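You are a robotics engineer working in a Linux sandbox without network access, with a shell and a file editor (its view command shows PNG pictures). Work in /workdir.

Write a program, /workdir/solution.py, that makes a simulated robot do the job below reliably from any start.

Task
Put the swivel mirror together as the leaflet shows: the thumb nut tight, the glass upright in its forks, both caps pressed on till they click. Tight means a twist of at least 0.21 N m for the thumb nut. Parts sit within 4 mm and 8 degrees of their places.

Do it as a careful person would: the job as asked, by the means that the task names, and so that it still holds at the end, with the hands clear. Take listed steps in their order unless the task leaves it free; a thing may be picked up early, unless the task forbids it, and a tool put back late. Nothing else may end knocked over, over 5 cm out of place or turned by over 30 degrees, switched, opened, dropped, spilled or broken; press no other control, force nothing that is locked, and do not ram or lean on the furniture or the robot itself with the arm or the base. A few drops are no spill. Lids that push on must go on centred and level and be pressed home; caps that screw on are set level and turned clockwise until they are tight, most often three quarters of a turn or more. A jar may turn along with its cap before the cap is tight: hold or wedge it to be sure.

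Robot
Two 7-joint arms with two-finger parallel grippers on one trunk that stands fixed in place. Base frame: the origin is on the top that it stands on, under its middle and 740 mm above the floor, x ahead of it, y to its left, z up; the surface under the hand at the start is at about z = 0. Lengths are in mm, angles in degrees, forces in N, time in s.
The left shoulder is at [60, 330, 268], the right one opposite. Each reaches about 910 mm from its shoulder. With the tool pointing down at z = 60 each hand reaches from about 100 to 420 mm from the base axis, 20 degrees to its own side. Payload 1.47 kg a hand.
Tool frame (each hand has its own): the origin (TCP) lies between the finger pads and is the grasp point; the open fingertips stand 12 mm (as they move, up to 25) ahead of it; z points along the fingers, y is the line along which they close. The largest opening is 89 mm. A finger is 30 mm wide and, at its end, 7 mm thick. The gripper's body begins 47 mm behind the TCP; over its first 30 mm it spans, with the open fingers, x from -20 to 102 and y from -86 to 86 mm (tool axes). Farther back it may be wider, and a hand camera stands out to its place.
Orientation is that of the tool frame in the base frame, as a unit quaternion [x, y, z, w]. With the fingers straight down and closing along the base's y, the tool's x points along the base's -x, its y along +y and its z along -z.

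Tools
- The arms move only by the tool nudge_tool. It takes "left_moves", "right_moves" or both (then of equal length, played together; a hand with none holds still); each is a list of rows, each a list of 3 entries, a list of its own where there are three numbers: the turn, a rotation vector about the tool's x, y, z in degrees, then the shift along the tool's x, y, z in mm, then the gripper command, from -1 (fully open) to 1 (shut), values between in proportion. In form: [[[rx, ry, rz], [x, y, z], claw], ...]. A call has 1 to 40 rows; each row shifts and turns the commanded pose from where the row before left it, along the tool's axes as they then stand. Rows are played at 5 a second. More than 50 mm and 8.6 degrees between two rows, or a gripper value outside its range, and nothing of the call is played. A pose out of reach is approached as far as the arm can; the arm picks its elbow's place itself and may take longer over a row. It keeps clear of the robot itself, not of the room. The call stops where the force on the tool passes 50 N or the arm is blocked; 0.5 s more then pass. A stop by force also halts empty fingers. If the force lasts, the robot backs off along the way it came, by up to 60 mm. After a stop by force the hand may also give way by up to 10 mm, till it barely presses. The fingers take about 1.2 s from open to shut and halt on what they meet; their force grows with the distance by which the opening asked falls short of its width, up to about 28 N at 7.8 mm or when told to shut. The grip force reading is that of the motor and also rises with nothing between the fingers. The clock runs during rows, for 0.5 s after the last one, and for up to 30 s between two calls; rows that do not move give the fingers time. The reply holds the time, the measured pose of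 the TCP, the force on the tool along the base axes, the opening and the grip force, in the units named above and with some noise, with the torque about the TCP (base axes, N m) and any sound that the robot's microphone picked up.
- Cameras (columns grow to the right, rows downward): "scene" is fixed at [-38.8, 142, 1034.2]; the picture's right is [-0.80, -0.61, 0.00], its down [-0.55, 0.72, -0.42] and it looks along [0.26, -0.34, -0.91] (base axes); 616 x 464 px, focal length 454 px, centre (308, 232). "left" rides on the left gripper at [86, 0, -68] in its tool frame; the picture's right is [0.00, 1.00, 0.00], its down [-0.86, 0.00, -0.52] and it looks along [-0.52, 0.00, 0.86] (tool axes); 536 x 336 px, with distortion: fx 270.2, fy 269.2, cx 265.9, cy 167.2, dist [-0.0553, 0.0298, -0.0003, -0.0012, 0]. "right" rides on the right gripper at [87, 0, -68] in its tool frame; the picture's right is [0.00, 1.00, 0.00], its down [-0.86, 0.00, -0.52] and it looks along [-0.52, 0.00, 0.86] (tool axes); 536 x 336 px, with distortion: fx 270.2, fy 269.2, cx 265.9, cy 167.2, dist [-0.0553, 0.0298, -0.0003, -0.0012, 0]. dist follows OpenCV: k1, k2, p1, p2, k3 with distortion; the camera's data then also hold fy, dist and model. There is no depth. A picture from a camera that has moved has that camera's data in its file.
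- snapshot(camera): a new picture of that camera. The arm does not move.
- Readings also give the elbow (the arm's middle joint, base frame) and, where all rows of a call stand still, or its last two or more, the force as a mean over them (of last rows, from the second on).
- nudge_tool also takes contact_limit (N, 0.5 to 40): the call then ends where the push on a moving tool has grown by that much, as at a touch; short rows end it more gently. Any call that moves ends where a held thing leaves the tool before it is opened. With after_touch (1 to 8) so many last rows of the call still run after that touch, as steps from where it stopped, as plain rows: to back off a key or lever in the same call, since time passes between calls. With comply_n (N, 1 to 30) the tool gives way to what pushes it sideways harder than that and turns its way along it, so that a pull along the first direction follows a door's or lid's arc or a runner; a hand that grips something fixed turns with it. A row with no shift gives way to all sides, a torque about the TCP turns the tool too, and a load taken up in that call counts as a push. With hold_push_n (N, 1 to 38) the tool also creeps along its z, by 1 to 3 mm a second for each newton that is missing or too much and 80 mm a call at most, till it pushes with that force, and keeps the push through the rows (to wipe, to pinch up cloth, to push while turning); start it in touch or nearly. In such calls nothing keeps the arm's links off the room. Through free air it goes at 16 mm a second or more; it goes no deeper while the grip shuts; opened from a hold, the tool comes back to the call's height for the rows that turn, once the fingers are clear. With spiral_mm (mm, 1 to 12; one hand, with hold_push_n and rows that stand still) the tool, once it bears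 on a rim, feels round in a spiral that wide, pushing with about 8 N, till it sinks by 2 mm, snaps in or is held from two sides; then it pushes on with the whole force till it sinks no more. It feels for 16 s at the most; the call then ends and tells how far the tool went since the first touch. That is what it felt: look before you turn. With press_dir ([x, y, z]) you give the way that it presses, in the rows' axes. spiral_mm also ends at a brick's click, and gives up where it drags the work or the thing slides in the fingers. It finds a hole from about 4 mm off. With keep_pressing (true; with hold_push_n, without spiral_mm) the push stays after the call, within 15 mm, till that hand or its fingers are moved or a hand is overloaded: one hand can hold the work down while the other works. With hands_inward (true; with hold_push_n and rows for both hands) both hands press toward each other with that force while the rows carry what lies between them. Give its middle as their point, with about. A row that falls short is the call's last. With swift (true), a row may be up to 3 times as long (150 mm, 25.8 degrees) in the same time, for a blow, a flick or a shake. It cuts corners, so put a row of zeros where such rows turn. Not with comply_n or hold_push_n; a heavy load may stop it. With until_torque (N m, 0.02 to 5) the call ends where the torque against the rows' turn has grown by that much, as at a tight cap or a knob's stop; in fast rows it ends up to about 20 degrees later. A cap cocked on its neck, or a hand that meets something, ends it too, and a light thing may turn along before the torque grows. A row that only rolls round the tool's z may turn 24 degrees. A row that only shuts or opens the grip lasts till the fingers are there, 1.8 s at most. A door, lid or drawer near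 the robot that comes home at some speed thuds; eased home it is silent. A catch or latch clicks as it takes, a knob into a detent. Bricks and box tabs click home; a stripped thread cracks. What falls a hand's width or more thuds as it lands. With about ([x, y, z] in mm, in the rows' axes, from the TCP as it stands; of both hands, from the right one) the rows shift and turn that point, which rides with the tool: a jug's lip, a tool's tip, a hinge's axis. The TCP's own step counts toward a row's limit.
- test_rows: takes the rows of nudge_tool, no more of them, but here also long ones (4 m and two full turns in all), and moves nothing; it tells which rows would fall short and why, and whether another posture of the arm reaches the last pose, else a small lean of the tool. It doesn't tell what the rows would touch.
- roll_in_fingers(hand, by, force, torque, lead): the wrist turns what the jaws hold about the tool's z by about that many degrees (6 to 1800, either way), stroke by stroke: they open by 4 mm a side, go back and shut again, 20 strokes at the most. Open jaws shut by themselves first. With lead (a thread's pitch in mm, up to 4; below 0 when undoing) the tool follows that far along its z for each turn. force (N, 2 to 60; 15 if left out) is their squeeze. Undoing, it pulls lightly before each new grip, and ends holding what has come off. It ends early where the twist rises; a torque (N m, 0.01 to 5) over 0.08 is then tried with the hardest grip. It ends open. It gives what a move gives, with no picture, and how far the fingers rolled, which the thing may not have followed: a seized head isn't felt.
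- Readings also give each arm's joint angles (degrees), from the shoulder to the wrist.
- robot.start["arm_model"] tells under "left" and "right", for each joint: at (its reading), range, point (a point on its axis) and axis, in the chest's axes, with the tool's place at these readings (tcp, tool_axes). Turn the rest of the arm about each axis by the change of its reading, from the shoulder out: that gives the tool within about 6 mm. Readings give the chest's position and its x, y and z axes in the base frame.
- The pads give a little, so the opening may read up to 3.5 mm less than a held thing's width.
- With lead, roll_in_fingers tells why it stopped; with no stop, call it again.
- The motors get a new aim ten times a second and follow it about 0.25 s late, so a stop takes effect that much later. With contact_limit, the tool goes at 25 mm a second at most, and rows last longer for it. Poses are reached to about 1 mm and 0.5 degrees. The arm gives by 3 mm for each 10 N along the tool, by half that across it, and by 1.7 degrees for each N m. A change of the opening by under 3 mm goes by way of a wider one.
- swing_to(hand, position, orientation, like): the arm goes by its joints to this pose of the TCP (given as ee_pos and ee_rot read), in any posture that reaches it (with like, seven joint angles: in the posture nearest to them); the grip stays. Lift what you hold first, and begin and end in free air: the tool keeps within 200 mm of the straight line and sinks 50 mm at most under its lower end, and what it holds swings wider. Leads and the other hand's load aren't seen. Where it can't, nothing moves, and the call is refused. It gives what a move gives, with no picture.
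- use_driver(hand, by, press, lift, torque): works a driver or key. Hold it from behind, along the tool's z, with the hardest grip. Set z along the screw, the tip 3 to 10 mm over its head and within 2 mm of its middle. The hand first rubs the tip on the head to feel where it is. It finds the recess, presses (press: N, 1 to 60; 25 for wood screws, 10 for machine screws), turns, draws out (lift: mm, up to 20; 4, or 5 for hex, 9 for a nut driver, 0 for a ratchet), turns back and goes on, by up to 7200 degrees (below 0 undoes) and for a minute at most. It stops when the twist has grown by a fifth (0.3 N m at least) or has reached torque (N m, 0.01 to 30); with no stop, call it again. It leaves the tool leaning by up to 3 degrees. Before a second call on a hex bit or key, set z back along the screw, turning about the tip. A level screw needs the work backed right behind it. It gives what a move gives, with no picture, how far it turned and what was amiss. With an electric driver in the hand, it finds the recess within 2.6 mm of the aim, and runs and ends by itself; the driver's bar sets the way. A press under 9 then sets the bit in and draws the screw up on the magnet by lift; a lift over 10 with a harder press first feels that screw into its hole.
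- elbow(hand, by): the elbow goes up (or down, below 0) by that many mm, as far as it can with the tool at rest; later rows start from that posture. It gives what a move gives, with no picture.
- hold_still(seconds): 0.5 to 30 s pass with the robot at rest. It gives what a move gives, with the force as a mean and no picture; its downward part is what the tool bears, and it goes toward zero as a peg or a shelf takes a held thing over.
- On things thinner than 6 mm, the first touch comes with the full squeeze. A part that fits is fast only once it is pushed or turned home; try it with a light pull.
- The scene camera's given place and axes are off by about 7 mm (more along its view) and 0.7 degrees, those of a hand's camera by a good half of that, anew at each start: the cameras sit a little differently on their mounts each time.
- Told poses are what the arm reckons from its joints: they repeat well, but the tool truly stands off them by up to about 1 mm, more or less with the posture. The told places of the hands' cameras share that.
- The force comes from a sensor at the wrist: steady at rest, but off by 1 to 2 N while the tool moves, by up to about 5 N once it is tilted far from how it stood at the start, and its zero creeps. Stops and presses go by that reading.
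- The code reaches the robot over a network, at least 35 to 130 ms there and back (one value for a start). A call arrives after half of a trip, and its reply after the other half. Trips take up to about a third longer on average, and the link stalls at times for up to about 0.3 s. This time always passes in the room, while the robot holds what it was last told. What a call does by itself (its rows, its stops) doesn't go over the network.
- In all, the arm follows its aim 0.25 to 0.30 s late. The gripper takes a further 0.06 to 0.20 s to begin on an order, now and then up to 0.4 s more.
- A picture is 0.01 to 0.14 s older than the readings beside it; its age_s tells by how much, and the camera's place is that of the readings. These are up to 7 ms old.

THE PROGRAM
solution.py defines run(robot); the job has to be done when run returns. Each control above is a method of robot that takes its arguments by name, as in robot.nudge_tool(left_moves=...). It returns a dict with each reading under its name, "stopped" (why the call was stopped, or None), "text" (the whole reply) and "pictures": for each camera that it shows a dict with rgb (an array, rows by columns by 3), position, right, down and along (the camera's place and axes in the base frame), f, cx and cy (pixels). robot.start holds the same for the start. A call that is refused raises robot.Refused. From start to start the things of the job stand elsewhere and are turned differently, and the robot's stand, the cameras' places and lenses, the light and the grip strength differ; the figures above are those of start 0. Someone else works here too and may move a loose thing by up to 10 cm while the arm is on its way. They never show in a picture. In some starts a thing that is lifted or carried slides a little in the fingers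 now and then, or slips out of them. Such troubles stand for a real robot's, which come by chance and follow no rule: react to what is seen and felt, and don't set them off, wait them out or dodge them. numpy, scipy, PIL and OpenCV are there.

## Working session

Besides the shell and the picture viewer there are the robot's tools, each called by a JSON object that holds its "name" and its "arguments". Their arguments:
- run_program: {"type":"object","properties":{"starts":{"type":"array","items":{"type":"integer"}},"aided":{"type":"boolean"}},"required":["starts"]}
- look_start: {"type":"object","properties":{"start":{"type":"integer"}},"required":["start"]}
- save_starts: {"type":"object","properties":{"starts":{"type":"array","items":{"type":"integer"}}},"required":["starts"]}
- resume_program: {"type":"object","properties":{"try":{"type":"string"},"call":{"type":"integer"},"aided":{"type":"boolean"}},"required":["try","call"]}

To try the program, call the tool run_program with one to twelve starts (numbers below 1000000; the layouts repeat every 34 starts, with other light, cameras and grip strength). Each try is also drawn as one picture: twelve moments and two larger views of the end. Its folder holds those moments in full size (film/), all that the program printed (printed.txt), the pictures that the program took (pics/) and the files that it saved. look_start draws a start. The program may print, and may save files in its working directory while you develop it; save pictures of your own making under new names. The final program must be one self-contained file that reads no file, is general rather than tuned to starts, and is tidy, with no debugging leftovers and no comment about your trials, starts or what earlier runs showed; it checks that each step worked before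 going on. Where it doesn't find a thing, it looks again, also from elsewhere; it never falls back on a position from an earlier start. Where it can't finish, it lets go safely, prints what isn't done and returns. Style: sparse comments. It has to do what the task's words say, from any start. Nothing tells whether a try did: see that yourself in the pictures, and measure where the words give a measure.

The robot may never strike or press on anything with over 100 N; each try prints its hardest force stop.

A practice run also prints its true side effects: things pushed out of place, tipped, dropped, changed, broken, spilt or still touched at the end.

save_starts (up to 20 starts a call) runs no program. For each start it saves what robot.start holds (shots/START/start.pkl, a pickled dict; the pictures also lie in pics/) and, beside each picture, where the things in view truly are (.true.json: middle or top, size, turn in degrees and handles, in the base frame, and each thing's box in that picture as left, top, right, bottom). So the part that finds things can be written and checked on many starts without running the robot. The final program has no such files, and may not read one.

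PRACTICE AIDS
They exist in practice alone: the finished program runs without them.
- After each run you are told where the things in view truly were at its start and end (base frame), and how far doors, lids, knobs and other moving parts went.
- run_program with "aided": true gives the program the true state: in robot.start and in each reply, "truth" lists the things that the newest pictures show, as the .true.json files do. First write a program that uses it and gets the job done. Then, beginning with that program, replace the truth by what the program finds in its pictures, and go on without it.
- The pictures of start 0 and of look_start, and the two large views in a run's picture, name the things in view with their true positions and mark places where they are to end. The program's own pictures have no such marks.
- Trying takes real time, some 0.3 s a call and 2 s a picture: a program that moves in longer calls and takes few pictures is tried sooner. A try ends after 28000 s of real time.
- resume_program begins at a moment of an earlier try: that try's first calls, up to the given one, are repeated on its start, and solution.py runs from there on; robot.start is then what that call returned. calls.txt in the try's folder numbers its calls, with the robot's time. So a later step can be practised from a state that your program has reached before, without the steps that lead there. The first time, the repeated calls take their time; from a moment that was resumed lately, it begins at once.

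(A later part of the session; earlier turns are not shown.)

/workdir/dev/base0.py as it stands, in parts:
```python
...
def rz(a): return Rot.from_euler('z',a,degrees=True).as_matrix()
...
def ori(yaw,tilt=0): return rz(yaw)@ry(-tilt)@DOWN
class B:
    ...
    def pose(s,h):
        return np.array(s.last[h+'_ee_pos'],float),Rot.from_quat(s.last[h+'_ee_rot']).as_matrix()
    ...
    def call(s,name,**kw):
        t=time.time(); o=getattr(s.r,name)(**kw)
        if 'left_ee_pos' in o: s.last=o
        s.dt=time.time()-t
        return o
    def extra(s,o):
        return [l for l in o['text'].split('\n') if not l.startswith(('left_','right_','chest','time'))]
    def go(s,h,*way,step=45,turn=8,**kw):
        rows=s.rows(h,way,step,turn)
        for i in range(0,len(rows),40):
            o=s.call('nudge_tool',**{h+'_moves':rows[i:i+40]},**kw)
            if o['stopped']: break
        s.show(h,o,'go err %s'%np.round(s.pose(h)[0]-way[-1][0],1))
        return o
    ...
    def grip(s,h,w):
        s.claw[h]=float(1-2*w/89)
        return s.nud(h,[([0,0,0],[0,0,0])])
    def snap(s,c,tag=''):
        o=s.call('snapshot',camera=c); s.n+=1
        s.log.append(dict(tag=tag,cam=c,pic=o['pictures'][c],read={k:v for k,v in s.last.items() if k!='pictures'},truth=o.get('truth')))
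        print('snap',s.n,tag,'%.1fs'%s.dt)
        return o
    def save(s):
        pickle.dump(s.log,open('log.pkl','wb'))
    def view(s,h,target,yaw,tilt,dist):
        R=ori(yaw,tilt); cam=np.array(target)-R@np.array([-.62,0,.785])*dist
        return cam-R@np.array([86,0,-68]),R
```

{"name": "run_program", "arguments": {"starts": [23], "aided": true}}

```text
start 23: the program ran to its end; ended at 14 s after 16 calls; force stops 0; side effects: none; picture: runs/003_start23/film.png
truly, at the start (base frame, mm): mirror foot middle [407.0, -80.0, 62.0], turned -173.0 degrees; trinket dish middle [181.0, 17.0, 9.0], turned -86.0 degrees; stem sleeve middle [153.0, -81.0, 30.0], turned 98.0 degrees; cross bar middle [387.0, -234.0, 8.0], turned -176.0 degrees; fork post middle [216.0, -214.0, 61.0], turned -119.0 degrees; fork post middle [185.0, -270.0, 61.0], turned -119.0 degrees; round mirror middle [399.0, -389.0, 64.0], turned -95.0 degrees; thumb nut middle [400.0, 196.0, 8.0], turned 155.0 degrees; post cap middle [506.0, -310.0, 11.0], turned 129.0 degrees; post cap middle [342.0, -599.0, 11.0], turned -24.0 degrees; mirror holder middle [399.0, -389.0, 15.0], turned -95.0 degrees; leaflet middle [669.0, -29.0, 133.0], turned -85.0 degrees; clipboard middle [630.0, -630.0, 9.0], turned -96.0 degrees; post holder middle [200.0, -242.0, 9.0], turned -119.0 degrees
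truly, at the end (base frame, mm): mirror foot middle [407.0, -80.0, 62.0], turned -173.0 degrees; trinket dish middle [181.0, 17.0, 9.0], turned -86.0 degrees; stem sleeve middle [153.0, -81.0, 30.0], turned 98.0 degrees; cross bar middle [387.0, -234.0, 8.0], turned -176.0 degrees; fork post middle [216.0, -214.0, 61.0], turned -119.0 degrees; fork post middle [185.0, -270.0, 61.0], turned -119.0 degrees; round mirror middle [399.0, -389.0, 64.0], turned -95.0 degrees; thumb nut middle [400.0, 196.0, 8.0], turned 155.0 degrees; post cap middle [506.0, -310.0, 11.0], turned 129.0 degrees; post cap middle [342.0, -599.0, 11.0], turned -24.0 degrees; leaflet middle [669.0, -29.0, 133.0], turned -85.0 degrees; mirror holder middle [399.0, -389.0, 15.0], turned -95.0 degrees; clipboard middle [630.0, -630.0, 9.0], turned -96.0 degrees; post holder middle [200.0, -242.0, 9.0], turned -119.0 degrees
1s
go err [-0.4  0.1  0.5] t 13.8 p [553.9, 66.5, 96.6] F [0.5, 0.1, -0.1] T [-0.02, 0.08, -0.01] op 88.8 0.1 stop None ["left joints allow a turn about the tool's z of: [70.0, -360.0]"] 1.6s
snap 7 leaf 0.7s
{'stopped': None, 'text': 'left hand would fall short: row 1 (row 1: the arm is stretched; short by 366.0 mm and 0.0 degrees; no clear posture reaches the last pose from here)', 'left hand would fall short': 'row 1 (row 1: the arm is stretched; short by 366.0 mm and 0.0 degrees; no clear posture reaches the last pose from here)', 'truth': [{'name': 'mirror foot', 'centre': [407.0, -80.0, 62.0], 'size': [124.0, 124.0, 124.0], 'yaw': -173.0, 'tilt': 0, 'foot_top_z': [0.0, 124.0]}, {'name': 'trinket dish', 'centre': [181.0, 17.0, 9.0], 'size': [108.0, 108.0, 18.0], 'yaw': -86.0, 'tilt': 0, 'foot_top_z': [0.0, 18.0]}, {'name': 'stem sleeve', 'centre': [153.0, -81.0, 30.0], 'size':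 [22.0, 22.0, 60.0], 'yaw': 98.0, 'tilt': 0, 'foot_top_z': [0.0, 60.0]}, {'name': 'cross bar', 'centre': [387.0, -234.0, 8.0], 'size': [176.0, 22.0, 16.0], 'yaw': -176.0, 'tilt': 0, 'foot_top_z': [0.0, 16.0]}, {'name': 'fork post', 'centre': [216.0, -214.0, 61.0], 'size': [16.0, 16.0, 115.0], 'yaw': -119.0, 'tilt': 0, 'foot_top_z': [3.0, 118.0]}, {'name': 'fork post', 'centre': [185.0, -270.0, 61.0], 'size': [16.0, 16.0, 115.0], 'yaw': -119.0, 'tilt': 0, 'foot_top_z': [3.0, 118.0]}, {'name': 'round mirror', 'centre': [399.0, -389.0, 64.0], 'size': [166.0, 14.0, 120.0], 'yaw': -95.0, 'tilt': 1, 'foot_top_z': [3.0, 125.0]}, {'name': 'thumb nut', 'centre': [400.0, 196.0, 8.0], 'size': [30.0, 30.0, 15.0], 'yaw': 155.0, 'tilt': 0, 'foot_top_z': [0.0, 15.0]}, {'name': 'post cap', 'centre': [506.0, -310.0, 11.0], 'size': [23.0, 23.0, 22.0], 'yaw': 129.0, 'tilt': 0, 'foot_top_z': [0.0, 22.0]}, {'name': 'post cap', 'centre': [342.0, -599.0, 11.0], 'size': [23.0, 23.0, 22.0], 'yaw': -24.0, 'tilt': 0, 'foot_top_z': [0.0, 22.0]}, {'name': 'leaflet', 'centre': [669.0, -29.0, 133.0], 'size': [420.0, 193.0, 265.0], 'yaw': -85.0, 'tilt': 0, 'foot_top_z': [0.0, 265.0]}, {'name': 'mirror holder', 'centre': [399.0, -389.0, 15.0], 'size': [108.0, 44.0, 30.0], 'yaw': -95.0, 'tilt': 0, 'foot_top_z': [0.0, 30.0]}, {'name': 'clipboard', 'centre': [630.0, -630.0, 9.0], 'size': [228.0, 320.0, 18.0], 'yaw': -96.0, 'tilt': 0, 'foot_top_z': [0.0, 18.0]}, {'name': 'post holder', 'centre': [200.0, -242.0, 9.0], 'size': [120.0, 50.0, 18.0], 'yaw': -119.0, 'tilt': 0, 'foot_top_z': [0.0, 18.0]}], 'pictures': {}}
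```

```bash
cd /workdir; ls -R runs/003_start23 | head -50; cut -c1-300 runs/003_start23/printed.txt | head -50; cat runs/003_start23/calls.txt | cut -c1-200 | head -5
cat > dev/mont.py <<'E'
import sys,glob,cv2,numpy as np
def mont(ims,cols,out):
    h=max(i.shape[0] for i in ims);w=max(i.shape[1] for i in ims)
    ims=[cv2.copyMakeBorder(i,0,h-i.shape[0],0,w-i.shape[1],0) for i in ims]
    while len(ims)%cols: ims.append(ims[0]*0)
    cv2.imwrite(out,np.vstack([np.hstack(ims[i:i+cols]) for i in range(0,len(ims),cols)]))
if __name__=='__main__':
    cols=int(sys.argv[1]); sc=float(sys.argv[2]); ims=[]
    for f in sys.argv[3:]:
        im=cv2.resize(cv2.imread(f),None,fx=sc,fy=sc,interpolation=cv2.INTER_CUBIC if sc>1 else cv2.INTER_AREA)
        cv2.putText(im,f.split('/')[-1][:-4],(3,12),0,.4,(0,255,255),1); ims.append(im)
    mont(ims,cols,'view/m.png')
E
python3 dev/mont.py 3 1.15 runs/003_start23/pics/*left.png
```

```text
runs/003_start23:
calls.txt
film
film.png
log.pkl
pics
printed.txt
solution.py

runs/003_start23/film:
00_0s.png
01_0s.png
02_6s.png
03_6s.png
04_6s.png
05_6s.png
06_12s.png
07_12s.png
08_12s.png
09_12s.png
10_14s.png
11_14s.png

runs/003_start23/pics:
000_left.json
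000_left.png
000_right.json
000_right.png
000_scene.json
000_scene.png
003_left.json
003_left.png
005_left.json
005_left.png
008_left.json
008_left.png
010_left.json
010_left.png
012_left.json
012_left.png
015_left.json
015_left.png
017_left.json
017_left.png
[{'name': 'mirror foot', 'centre': [407.0, -80.0, 62.0], 'size': [124.0, 124.0, 124.0], 'yaw': -173.0, 'tilt': 0, 'foot_top_z': [0.0, 124.0]}, {'name': 'trinket dish', 'centre': [181.0, 17.0, 9.0], 'size': [108.0, 108.0, 18.0], 'yaw': -86.0, 'tilt': 0, 'foot_top_z': [0.0, 18.0]}]
['Refused', 'start']
go err [-0.1  0.7  0. ] t 1.3 p [349.9, 0.7, 330.0] F [-0.2, 0.0, 0.2] T [0.0, -0.03, -0.01] op 88.8 0.1 stop None ["left joints allow a turn about the tool's z of: [40.0, -310.0]"] 0.9s
time: 1.3
left_ee_pos: [349.9, 0.7, 330.0]
left_ee_rot: [0.0, 1.0, 0.0, 0.002]
left_force: [-0.2, 0.0, 0.2]
left_wrist_torque: [0.0, -0.03, -0.01]
left_opening: 88.8
left_finger_force: 0.1
left_joint angles: [33.0, -8.3, 14.5, 108.9, 2.0, 79.0, -133.0]
left_elbow: [60.0, 315.0, 565.0]
right_ee_pos: [362.5, -546.2, 239.9]
right_ee_rot: [0.0, 1.0, 0.001, -0.001]
right_force: [0.1, -0.1, 0.0]
right_wrist_torque: [0.02, 0.02, 0.0]
right_opening: 88.8
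right_finger_force: 0.0
right_joint angles: [-53.9, -20.1, 16.5, 134.2, 6.2, 65.3, 139.0]
right_elbow: [41.0, -278.2, 561.0]
left joints allow a turn about the tool's z of: [40.0, -310.0]
chest position: [0.1, 0.2, 268.0]
chest axes: [[1.0, 0.0001, 0.0], [-0.0001, 1.0, 0.0], [0.0, 0.0, 1.0]]
dict_keys(['stopped', 'text', 'time', 'left_ee_pos', 'left_ee_rot', 'left_force', 'left_wrist_torque', 'left_opening', 'left_finger_force', 'left_joint angles', 'left_elbow', 'right_ee_pos', 'right_ee_rot', 'right_force', 'right_wrist_torque', 'right_opening', 'right_finger_force', 'right_joint angl
go err [-0.6 -1.5 -1. ] t 2.8 p [480.9, -46.9, 255.0] F [0.4, 0.4, -1.1] T [-0.07, -0.01, -0.03] op 88.8 0.1 stop None ["left joints allow a turn about the tool's z of: [60.0, -290.0]"] 1.3s
snap 1 leaf 1.1s
taken dict_keys(['stopped', 'text', 'taken', 'truth', 'pictures'])
go err [0.2 0.9 1. ] t 4.4 p [651.0, 75.7, 236.5] F [0.5, 0.0, 0.0] T [-0.02, 0.07, 0.01] op 88.8 0.0 stop None ["left joints allow a turn about the tool's z of: [40.0, -350.0]"] 1.1s
snap 2 leaf 0.9s
go err [-3.9 52.  -1. ] t 6.4 p [665.2, -82.4, 234.5] F [0.4, 0.3, -0.3] T [-0.06, 0.05, -0.01] op 88.8 0.0 stop None ['left hand out of reach, approached as far as the arm can: row 4 (row 4: the arm is stretched; short by 10.0 mm and 0.0 degrees)', "left joints allow a turn about the tool's z of: [
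snap 3 leaf 1.0s
go err [-0.3  0.1  0.1] t 7.7 p [617.7, -138.8, 161.8] F [0.4, 0.1, -0.8] T [-0.02, 0.04, -0.01] op 88.8 0.2 stop None ["left joints allow a turn about the tool's z of: [50.0, -320.0]"] 0.9s
snap 4 leaf 0.7s
go err [-0.   0.5  0.5] t 9.5 p [599.7, 70.8, 162.2] F [0.9, 0.2, -0.2] T [-0.03, 0.12, 0.0] op 88.8 0.1 stop None ["left joints allow a turn about the tool's z of: [40.0, -360.0]"] 1.2s
snap 5 leaf 0.8s
go err [1.2 0.  0.7] t 12.1 p [573.8, -142.8, 96.8] F [0.3, 0.3, -0.5] T [-0.05, 0.03, -0.01] op 88.8 0.0 stop None ["left joints allow a turn about the tool's z of: [60.0, -330.0]"] 2.1s
snap 6 leaf 1.1s
go err [-0.4  0.1  0.5] t 13.8 p [553.9, 66.5, 96.6] F [0.5, 0.1, -0.1] T [-0.02, 0.08, -0.01] op 88.8 0.1 stop None ["left joints allow a turn about the tool's z of: [70.0, -360.0]"] 1.6s
snap 7 leaf 0.7s
{'stopped': None, 'text': 'left hand would fall short: row 1 (row 1: the arm is stretched; short by 366.0 mm and 0.0 degrees; no clear posture reaches the last pose from here)', 'left hand would fall short': 'row 1 (row 1: the arm is stretched; short by 366.0 mm and 0.0 degrees; no clear posture rea
1 1.3 s nudge_tool
2 2.8 s nudge_tool
3 2.8 s snapshot
4 4.4 s nudge_tool
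5 4.5 s snapshot
```

View /workdir/view/m.png

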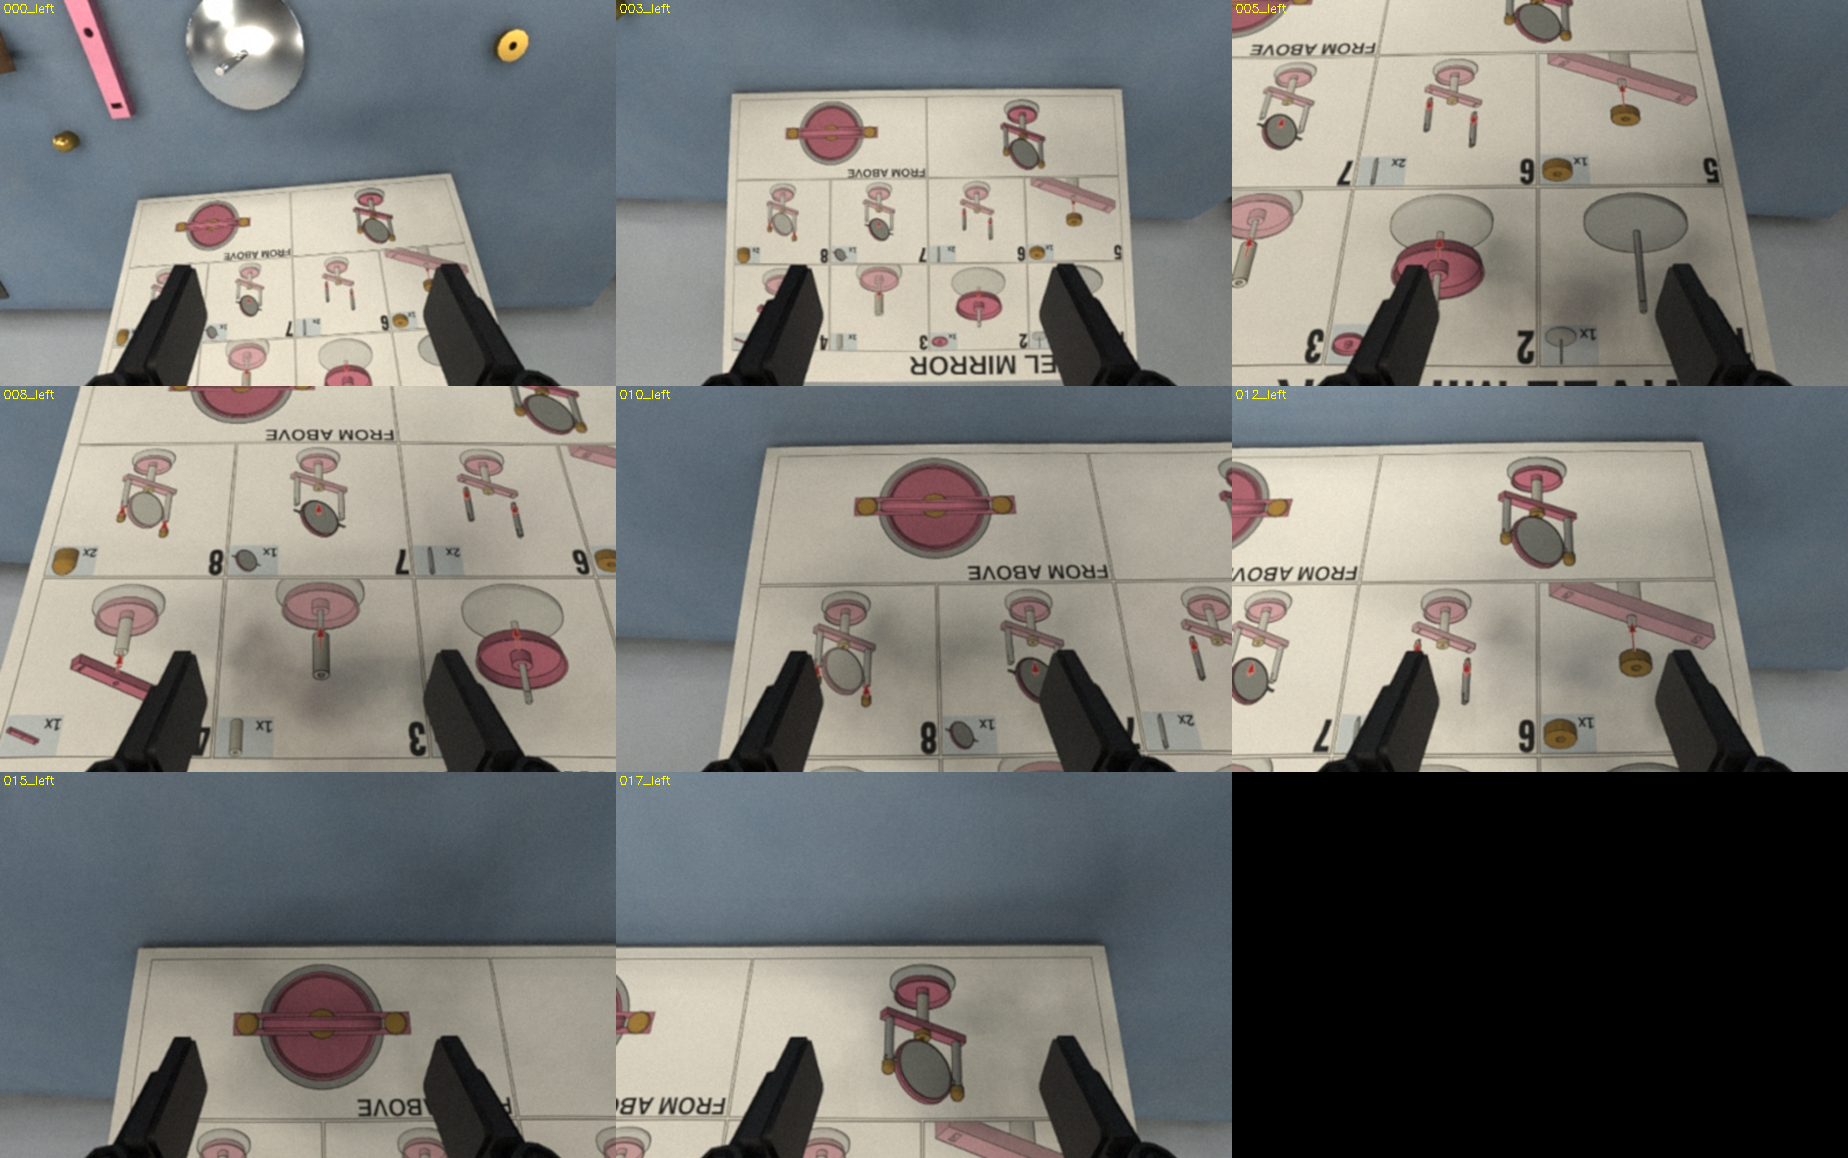

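```bash
cd /workdir; python3 - <<'E'
import cv2,numpy as np,pickle
from scipy.spatial.transform import Rotation as Rot
for s in range(34):
    d=pickle.load(open(f'shots/{s}/start.pkl','rb')); out=[]
    for c in ['left','right']:
        p=d['pictures'][c]; g=p['rgb'].astype(np.float32).mean(2)
        G=np.hypot(*np.gradient(g)); G2=np.hypot(*np.gradient(cv2.GaussianBlur(g,(0,0),2)))
        R=Rot.from_quat(d[c+'_ee_rot']).as_matrix()
        out.append(f"sh {np.percentile(G,99.8)/np.percentile(G2,99.8):.2f} n {np.median(G):.1f} f {p['f']:.0f} {p['rgb'].shape[:2]} {np.round(R.T@(p['position']-d[c+'_ee_pos']),1)} {np.round(R.T@p['along'],2)}")
    print(s,*out)
E
```

```text
0 sh 2.19 n 1.8 f 270 (336, 536) [ 86.1  -0.8 -67.6] [-0.51 -0.    0.86] sh 2.17 n 0.8 f 270 (336, 536) [ 86.1  -0.1 -68.9] [-0.52  0.    0.86]
1 sh 2.04 n 1.7 f 270 (336, 536) [ 86.1   1.  -67.2] [-0.52 -0.    0.86] sh 2.10 n 1.5 f 270 (336, 536) [ 87.    0.2 -69.2] [-0.52 -0.    0.86]
2 sh 2.29 n 1.1 f 270 (336, 536) [ 86.4   0.9 -67.4] [-0.52  0.    0.86] sh 2.83 n 0.9 f 270 (336, 536) [ 86.9   0.3 -69.4] [-0.52  0.    0.86]
3 sh 3.02 n 1.3 f 270 (336, 536) [ 86.    1.1 -67.4] [-0.52  0.    0.86] sh 2.70 n 0.7 f 270 (336, 536) [ 86.8   0.4 -69.2] [-0.52  0.    0.86]
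4 sh 2.67 n 2.1 f 270 (336, 536) [ 85.9  -1.  -67.1] [-0.52 -0.    0.86] sh 2.82 n 0.8 f 270 (336, 536) [ 86.3  -0.2 -69.3] [-0.52 -0.    0.86]
5 sh 2.47 n 1.4 f 270 (336, 536) [ 87.    0.7 -67.5] [-0.52  0.    0.86] sh 2.87 n 1.0 f 270 (336, 536) [ 86.8   0.1 -69. ] [-0.52  0.    0.86]
6 sh 2.51 n 1.1 f 270 (336, 536) [ 86.5  -1.4 -67.2] [-0.52  0.    0.86] sh 3.07 n 0.7 f 270 (336, 536) [ 86.6  -0.2 -69.7] [-0.52  0.    0.86]
7 sh 2.71 n 1.8 f 270 (336, 536) [ 86.9  -0.8 -67.7] [-0.52  0.    0.86] sh 3.07 n 1.1 f 270 (336, 536) [ 86.4  -0.1 -69. ] [-0.52  0.    0.86]
8 sh 3.12 n 1.5 f 270 (336, 536) [ 86.5   1.1 -67.3] [-0.52 -0.    0.86] sh 2.45 n 2.3 f 270 (336, 536) [ 86.7   0.2 -69.7] [-0.52 -0.    0.86]
9 sh 2.32 n 2.2 f 270 (336, 536) [ 85.5   0.1 -67.4] [-0.52 -0.    0.86] sh 2.63 n 0.8 f 270 (336, 536) [ 86.5   0.1 -69.2] [-0.52 -0.    0.86]
10 sh 2.86 n 1.7 f 270 (336, 536) [ 88.1   0.1 -67.2] [-0.52  0.    0.86] sh 2.22 n 0.8 f 270 (336, 536) [ 86.8  -0.1 -69.5] [-0.52  0.    0.86]
11 sh 2.54 n 1.0 f 270 (336, 536) [ 87.8   0.  -67.4] [-0.52  0.    0.86] sh 2.43 n 1.3 f 270 (336, 536) [ 87.   -0.1 -69.4] [-0.52 -0.    0.86]
12 sh 2.90 n 1.8 f 270 (336, 536) [ 87.7  -0.4 -67.3] [-0.52  0.    0.86] sh 2.87 n 1.1 f 270 (336, 536) [ 86.8  -0.3 -69.4] [-0.52  0.    0.86]
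13 sh 2.61 n 1.5 f 270 (336, 536) [ 85.8  -1.1 -66.9] [-0.52  0.    0.86] sh 2.35 n 1.0 f 270 (336, 536) [ 86.   -0.5 -69.7] [-0.52  0.    0.86]
14 sh 3.18 n 2.1 f 270 (336, 536) [ 86.6  -0.5 -67.5] [-0.52  0.    0.86] sh 2.63 n 2.2 f 270 (336, 536) [ 86.3  -0.2 -68.8] [-0.52 -0.    0.86]
15 sh 3.03 n 0.8 f 270 (336, 536) [ 86.3   0.7 -67.4] [-0.52 -0.    0.86] sh 2.12 n 1.9 f 270 (336, 536) [ 86.8   0.  -69. ] [-0.52 -0.    0.86]
16 sh 3.01 n 1.3 f 270 (336, 536) [ 87.    0.6 -67.7] [-0.52 -0.    0.86] sh 2.21 n 0.8 f 270 (336, 536) [ 86.7  -0.4 -69.1] [-0.52 -0.    0.86]
17 sh 1.88 n 1.3 f 270 (336, 536) [ 87.4   0.5 -67.7] [-0.52 -0.    0.86] sh 2.83 n 1.9 f 270 (336, 536) [ 86.6   0.  -69.4] [-0.52 -0.    0.86]
18 sh 2.16 n 1.8 f 270 (336, 536) [ 87.5   0.6 -67.5] [-0.52  0.    0.86] sh 2.54 n 2.2 f 270 (336, 536) [ 86.6  -0.3 -68.9] [-0.52  0.    0.86]
19 sh 3.42 n 0.9 f 270 (336, 536) [ 87.5   0.7 -68. ] [-0.52  0.    0.86] sh 2.56 n 0.7 f 270 (336, 536) [ 87.1  -0.1 -69.3] [-0.52 -0.    0.86]
20 sh 2.34 n 1.3 f 270 (336, 536) [ 85.9   0.9 -67.3] [-0.52 -0.    0.86] sh 2.49 n 2.0 f 270 (336, 536) [ 86.8   0.3 -69.3] [-0.52 -0.    0.86]
21 sh 2.49 n 2.1 f 270 (336, 536) [ 87.2   0.5 -67.6] [-0.52 -0.    0.86] sh 2.94 n 1.1 f 270 (336, 536) [ 86.6  -0.1 -69.1] [-0.52 -0.    0.86]
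22 sh 2.38 n 1.1 f 270 (336, 536) [ 86.6   1.1 -67.2] [-0.52 -0.    0.86] sh 3.07 n 2.0 f 270 (336, 536) [ 86.7  -0.1 -69.1] [-0.52 -0.    0.86]
23 sh 2.18 n 1.8 f 270 (336, 536) [ 85.5  -0.4 -67.3] [-0.52 -0.    0.86] sh 2.96 n 1.2 f 270 (336, 536) [ 86.3   0.3 -69.6] [-0.52 -0.    0.86]
24 sh 2.13 n 1.9 f 270 (336, 536) [ 85.3  -0.4 -66.9] [-0.52 -0.    0.86] sh 2.43 n 1.1 f 270 (336, 536) [ 86.3   0.  -69.6] [-0.52  0.    0.86]
25 sh 2.11 n 1.3 f 270 (336, 536) [ 86.   -0.9 -67.5] [-0.52 -0.    0.86] sh 2.21 n 1.7 f 270 (336, 536) [ 86.4   0.  -69.4] [-0.52 -0.    0.86]
26 sh 2.67 n 1.1 f 270 (336, 536) [ 87.7   0.1 -67.3] [-0.52 -0.    0.86] sh 2.25 n 0.7 f 270 (336, 536) [ 86.8  -0.4 -69.4] [-0.52 -0.    0.86]
27 sh 2.12 n 0.7 f 270 (336, 536) [ 87.    1.4 -67.4] [-0.52 -0.    0.86] sh 2.31 n 0.9 f 270 (336, 536) [ 86.9   0.2 -69.3] [-0.52  0.    0.86]
28 sh 2.33 n 1.9 f 270 (336, 536) [ 87.6   0.4 -67.5] [-0.52 -0.    0.86] sh 2.25 n 1.2 f 270 (336, 536) [ 86.4  -0.3 -69.6] [-0.52 -0.    0.86]
29 sh 2.58 n 1.5 f 270 (336, 536) [ 85.6   0.3 -67.3] [-0.52 -0.    0.86] sh 2.68 n 1.6 f 270 (336, 536) [ 86.4   0.2 -69.5] [-0.52  0.    0.86]
30 sh 2.35 n 2.1 f 270 (336, 536) [ 87.1  -0.8 -67.6] [-0.52  0.    0.86] sh 2.28 n 0.7 f 270 (336, 536) [ 86.5  -0.2 -69.3] [-0.52 -0.    0.86]
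31 sh 2.60 n 1.4 f 270 (336, 536) [ 85.6  -0.6 -67.8] [-0.52 -0.    0.86] sh 2.43 n 1.4 f 270 (336, 536) [ 86.5   0.3 -69.2] [-0.52 -0.    0.86]
32 sh 2.99 n 1.8 f 270 (336, 536) [ 86.7  -0.7 -67.7] [-0.52 -0.    0.86] sh 2.81 n 2.1 f 270 (336, 536) [ 86.3  -0.1 -68.9] [-0.52  0.    0.86]
33 sh 2.42 n 1.1 f 270 (336, 536) [ 85.8   0.7 -67.2] [-0.52  0.    0.86] sh 2.76 n 0.7 f 270 (336, 536) [ 86.8   0.1 -69.3] [-0.52  0.    0.86]
```

```bash
cd /workdir; python3 - <<'E'
import numpy as np,pickle
from scipy.spatial.transform import Rotation as Rot
for e in pickle.load(open('runs/003_start23/log.pkl','rb')):
    p=e['pic'];d=e['read'];c=e['cam']
    R=Rot.from_quat(d[c+'_ee_rot']).as_matrix()
    C=np.array([p['right'],p['down'],p['along']]).T
    print(d[c+'_ee_pos'],np.round(R.T@(p['position']-d[c+'_ee_pos']),1),np.round(Rot.from_matrix(R.T@C).as_euler('ZXY',degrees=True),2),p['age_s'])
E
grep -A13 "== 19 " dev/starts.txt
cat dev/base0.py > solution.py; cat >> solution.py <<'E'
def run(robot):
    b=B(robot); b.show=lambda h,o,t='':(print(t,o['stopped'],b.extra(o)) if o['stopped'] or len(b.extra(o))>1 else None)
    T={}
    for t in robot.start['truth']: T.setdefault(t['name'],[]).append(t)
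    b.go('right',([300,-400,330],None))
    h='left'
    def look(name,z,views,off=(0,0)):
        t=T[name][0]; c=np.array(t['centre'])+rz(t['yaw'])@[*off,0]; c[2]=z
        for k,(yaw,tilt,d) in enumerate(views):
            p,R=b.view(h,c,yaw,tilt,d); p0=b.pose(h)[0]
            b.go(h,([p0[0],p0[1],200],None),([p[0],p[1],200],R),(p,R),step=35); b.call('hold_still',seconds=.5); b.snap(h,name)
    look('trinket dish',10,[(0,-25,150),(0,5,115),(-70,5,115)])
    look('stem sleeve',50,[(-20,-15,110),(-40,10,100)])
    look('mirror foot',60,[(-45,10,170),(-90,10,170)])
    look('mirror foot',120,[(-45,20,50),(-45,-15,80)])
    look('fork post',112,[(0,15,55),(-45,15,55),(-45,-20,90),(-90,0,70)])
    look('fork post',60,[(0,15,120)])
    look('round mirror',70,[(20,10,170),(-60,0,170)])
    look('round mirror',64,[(20,0,110)],off=(-72,0))
    look('post cap',12,[(-30,22,105)])
    p0=b.pose(h)[0]; b.go(h,([p0[0],p0[1],200],ori(-30)))
    for w in (60,40,22,10,0):
        o=b.grip(h,w); print(w,o['left_opening'],o['left_finger_force']); b.snap(h,'grip')
    b.save()
E
```

```text
[480.9, -46.9, 255.0] [ 86.   -0.3 -66.8] [ 89.68 -31.05  -0.36] 0.039
[651.0, 75.7, 236.5] [ 85.6  -0.3 -66.8] [ 89.75 -31.06  -0.16] 0.025
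[665.2, -82.4, 234.5] [ 86.   -1.1 -66.9] [ 89.91 -31.11  -0.18] 0.052
[617.7, -138.8, 161.8] [ 85.5  -0.8 -66.9] [ 89.91 -31.03  -0.14] 0.035
[599.7, 70.8, 162.2] [ 85.6  -0.5 -67. ] [ 89.96 -31.02  -0.21] 0.028
[573.8, -142.8, 96.8] [ 85.7  -0.5 -67. ] [ 89.76 -31.07  -0.32] 0.041
[553.9, 66.5, 96.6] [ 85.5  -0.6 -67.4] [ 89.87 -30.97  -0.27] 0.021
== 19 [497.3, 433.5, 324.9] [462.1, 26.2, 261.7] [ -88.  -180.9  838.6] [ 0.4849  0.3631 -0.7956] [-0.1, 0.1, 268.2]
    clipboard [630, -280, 9] [228, 320, 18] -96 0 
    fork post [219, -32, 61] [16, 16, 115] -92 0 
    fork post [222, 32, 61] [16, 16, 115] -92 0 
    leaflet [609, 315, 133] [420, 193, 265] -82 0 
    mirror foot [281, 170, 62] [124, 124, 124] 155 0 
    mirror holder [531, -27, 15] [108, 44, 30] -63 0 
    post cap [350, 11, 11] [23, 23, 22] 140 0 
    post cap [417, -29, 11] [23, 23, 22] -25 0 
    post holder [220, 0, 9] [120, 50, 18] -92 0 
    round mirror [531, -26, 64] [166, 14, 120] -63 1 
    stem sleeve [273, 416, 30] [22, 22, 60] -167 0 
    thumb nut [146, 264, 8] [30, 30, 15] 60 0 
    trinket dish [382, 422, 9] [108, 108, 18] 159 0 
```

{"name": "run_program", "arguments": {"starts": [19], "aided": true}}

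```text
start 19: the program ran to its end; ended at 82 s after 66 calls; force stops 0; side effects: none; picture: runs/004_start19/film.png
truly, at the start (base frame, mm): mirror foot middle [281.0, 170.0, 62.0], turned 155.0 degrees; trinket dish middle [382.0, 422.0, 9.0], turned 159.0 degrees; stem sleeve middle [273.0, 416.0, 30.0], turned -167.0 degrees; fork post middle [222.0, 32.0, 61.0], turned -92.0 degrees; fork post middle [219.0, -32.0, 61.0], turned -92.0 degrees; round mirror middle [531.0, -26.0, 64.0], turned -63.0 degrees; thumb nut middle [146.0, 264.0, 8.0], turned 60.0 degrees; post cap middle [350.0, 11.0, 11.0], turned 140.0 degrees; post cap middle [417.0, -29.0, 11.0], turned -25.0 degrees; mirror holder middle [531.0, -27.0, 15.0], turned -63.0 degrees; leaflet middle [609.0, 315.0, 133.0], turned -82.0 degrees; post holder middle [220.0, 0.0, 9.0], turned -92.0 degrees; clipboard middle [630.0, -280.0, 9.0], turned -96.0 degrees
truly, at the end (base frame, mm): mirror foot middle [281.0, 170.0, 62.0], turned 155.0 degrees; trinket dish middle [382.0, 422.0, 9.0], turned 159.0 degrees; cross bar middle [223.0, 574.0, 8.0], turned -142.0 degrees; fork post middle [221.0, 32.0, 61.0], turned -90.0 degrees; fork post middle [221.0, -33.0, 61.0], turned -90.0 degrees; round mirror middle [531.0, -26.0, 64.0], turned -63.0 degrees; thumb nut middle [146.0, 264.0, 8.0], turned 60.0 degrees; post cap middle [350.0, 11.0, 11.0], turned 140.0 degrees; post cap middle [417.0, -29.0, 11.0], turned -25.0 degrees; post holder middle [221.0, 0.0, 9.0], turned -90.0 degrees; mirror holder middle [531.0, -27.0, 15.0], turned -63.0 degrees
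snap 1 trinket dish 0.8s
snap 2 trinket dish 1.1s
snap 3 trinket dish 1.1s
snap 4 stem sleeve 0.8s
snap 5 stem sleeve 0.9s
snap 6 mirror foot 0.8s
snap 7 mirror foot 1.9s
snap 8 mirror foot 0.8s
snap 9 mirror foot 0.8s
go err [ 4.8 23.5 97.8] None ["left hand out of reach, approached as far as the arm can: row 9 (row 9: the arm would meet the robot's body; short by 7.0 mm and 3.0 degrees)", "left joints allow a turn about the tool's z of: [360.0, 0.0]"]
snap 10 fork post 1.0s
snap 11 fork post 1.3s
snap 12 fork post 1.3s
snap 13 fork post 1.2s
go err [ -1.2  -5.9 110.9] None ["left hand out of reach, approached as far as the arm can: row 14 (row 14: the arm would meet the robot's body; short by 2.0 mm and 5.0 degrees)", "left joints allow a turn about the tool's z of: [360.0, 0.0]"]
snap 14 fork post 0.7s
go err [-277.1   62.1   68.4] None ["left hand out of reach, approached as far as the arm can: row 2 (row 2: the arm would meet the robot's body; short by 32.0 mm and 4.0 degrees)", "left joints allow a turn about the tool's z of: [360.0, 0.0]"]
snap 15 round mirror 0.8s
go err [-294.5   34.7   65. ] None ["left hand out of reach, approached as far as the arm can: row 2 (row 2: the arm would meet the robot's body; short by 32.0 mm and 5.0 degrees)", "left joints allow a turn about the tool's z of: [360.0, 0.0]"]
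snap 16 round mirror 1.1s
go err [-288.3  -18.7  118.2] None ["left hand out of reach, approached as far as the arm can: row 2 (row 2: the arm would meet the robot's body; short by 32.0 mm and 4.0 degrees)", "left joints allow a turn about the tool's z of: [360.0, 0.0]"]
snap 17 round mirror 0.8s
go err [-135.3   21.6  166.3] None ["left hand out of reach, approached as far as the arm can: row 2 (row 2: the arm would meet the robot's body; short by 34.0 mm and 5.0 degrees)", "left joints allow a turn about the tool's z of: [360.0, 0.0]"]
snap 18 post cap 1.1s
go err [ 0.   0.  -0.5] None ["left hand out of reach, approached as far as the arm can: row 1 (row 1: the arm would meet the robot's body; short by 0.0 mm and 7.0 degrees)", "left joints allow a turn about the tool's z of: [360.0, 0.0]"]
60 60.0 0.0
snap 19 grip 1.4s
40 40.0 0.1
snap 20 grip 0.9s
22 21.9 0.1
snap 21 grip 1.2s
10 10.0 0.0
snap 22 grip 1.0s
0 0.0 22.5
snap 23 grip 1.0s
```

```bash
cd /workdir; cat > dev/logm.py <<'E'
import sys,pickle,cv2,numpy as np
sys.path.insert(0,'dev')
from mont import mont
L=pickle.load(open(sys.argv[1]+'/log.pkl','rb')); cols=int(sys.argv[2]); sc=float(sys.argv[3])
crop=eval(sys.argv[5]) if len(sys.argv)>5 else None
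ims=[]
for i in eval(sys.argv[4]):
    if i>len(L): continue
    e=L[i-1]; im=e['pic']['rgb'][:,:,::-1]
    if crop and e['cam']!='scene': im=im[crop[1]:crop[3],crop[0]:crop[2]]
    im=cv2.resize(im,None,fx=sc,fy=sc,interpolation=cv2.INTER_CUBIC if sc>1 else cv2.INTER_AREA)
    cv2.putText(im,f"{i} {e['tag']}",(3,12),0,.45,(0,255,255),1); ims.append(im)
mont(ims,cols,'view/m.png')
E
python3 dev/logm.py runs/004_start19 5 1.15 "[1,2,3,4,5,6,7,8,9,11,12,13,20,21,23]" "(108,0,428,336)"
python3 - <<'E'
import numpy as np,pickle
from scipy.spatial.transform import Rotation as Rot
for e in pickle.load(open('runs/004_start19/log.pkl','rb'))[:16]:
    p=e['pic'];d=e['read'];c=e['cam']
    R=Rot.from_quat(d[c+'_ee_rot']).as_matrix()
    C=np.array([p['right'],p['down'],p['along']]).T
    print(d[c+'_ee_pos'],np.round(R.T@(p['position']-d[c+'_ee_pos']),1),np.round(Rot.from_matrix(R.T@C).as_euler('ZXY',degrees=True),2),d['left_joint angles'])
E
```

```text
[395.9, 421.8, 58.4] [ 87.2   0.8 -67.2] [ 9.003e+01 -3.108e+01 -4.000e-02] [-128.2, -29.1, 114.2, 130.2, 21.4, 64.5, 149.2]
[394.6, 421.6, 34.0] [ 86.9   0.5 -67.6] [ 8.996e+01 -3.108e+01 -3.000e-02] [-101.1, -6.7, 89.7, 157.5, 24.4, 19.3, 145.9]
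[386.6, 410.4, 33.4] [ 87.4  -0.4 -67.4] [ 89.93 -31.12  -0.09] [-57.3, -0.5, 42.5, 156.3, 13.3, 24.4, 83.3]
[294.2, 408.1, 63.6] [ 87.6  -0.1 -67.1] [ 9.004e+01 -3.114e+01  3.000e-02] [-72.2, -32.3, 66.6, 161.1, 28.0, 50.4, 125.9]
[289.6, 402.3, 63.3] [ 87.5  -0.  -67.7] [ 8.996e+01 -3.112e+01  1.000e-02] [-47.6, -34.6, 34.1, 175.2, 46.7, 38.6, 84.2]
[259.4, 191.3, 121.3] [ 87.9  -0.2 -67.4] [ 8.999e+01 -3.111e+01 -1.000e-02] [3.3, -59.1, 38.5, 174.9, 44.1, 55.5, 138.1]
[281.0, 200.4, 120.4] [ 87.4  -1.  -67.3] [ 89.99 -31.2    0.  ] [6.8, -41.2, 19.9, 169.8, 30.0, 49.8, 92.8]
[325.2, 127.1, 111.6] [ 87.6  -0.3 -67.5] [ 9.002e+01 -3.119e+01  8.000e-02] [1.2, -32.3, 45.6, 166.7, 56.1, 26.6, 132.1]
[304.5, 145.6, 106.1] [ 87.3   0.1 -67.2] [ 89.92 -31.11  -0.09] [-23.1, -17.1, 60.9, 145.8, 14.6, 58.8, 160.5]
[283.7, 55.6, 199.7] [ 87.4   0.5 -67.3] [ 9.006e+01 -3.118e+01  1.000e-02] [-29.0, -76.6, 62.5, 141.7, 59.0, 86.2, 175.4]
[261.0, -16.1, 116.5] [ 87.4   0.1 -67.4] [ 90.02 -31.23  -0.12] [-21.7, -72.4, 78.6, 147.4, 82.0, 69.4, 142.6]
[243.2, 20.3, 89.8] [ 87.4  -0.1 -67.1] [ 9.012e+01 -3.122e+01  7.000e-02] [-44.8, -58.7, 90.7, 126.3, 52.2, 88.6, 150.7]
[222.5, -10.4, 99.6] [ 86.9  -1.3 -67.3] [ 9.001e+01 -3.120e+01 -4.000e-02] [-22.1, -51.7, 82.9, 141.2, 58.9, 65.1, 111.4]
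[225.2, 25.7, 199.6] [ 87.6   0.3 -67.5] [ 89.92 -31.16  -0.12] [-27.3, -101.5, 57.8, 142.9, 70.1, 105.1, 175.5]
[225.3, 25.7, 199.5] [ 87.5   0.4 -67.6] [ 89.92 -31.16  -0.11] [-27.3, -101.5, 57.8, 142.9, 70.1, 105.1, 175.5]
[226.7, 25.5, 200.5] [ 87.5   0.5 -67.6] [ 9.001e+01 -3.118e+01 -7.000e-02] [-27.5, -101.2, 57.7, 142.8, 70.1, 104.9, 174.8]
```

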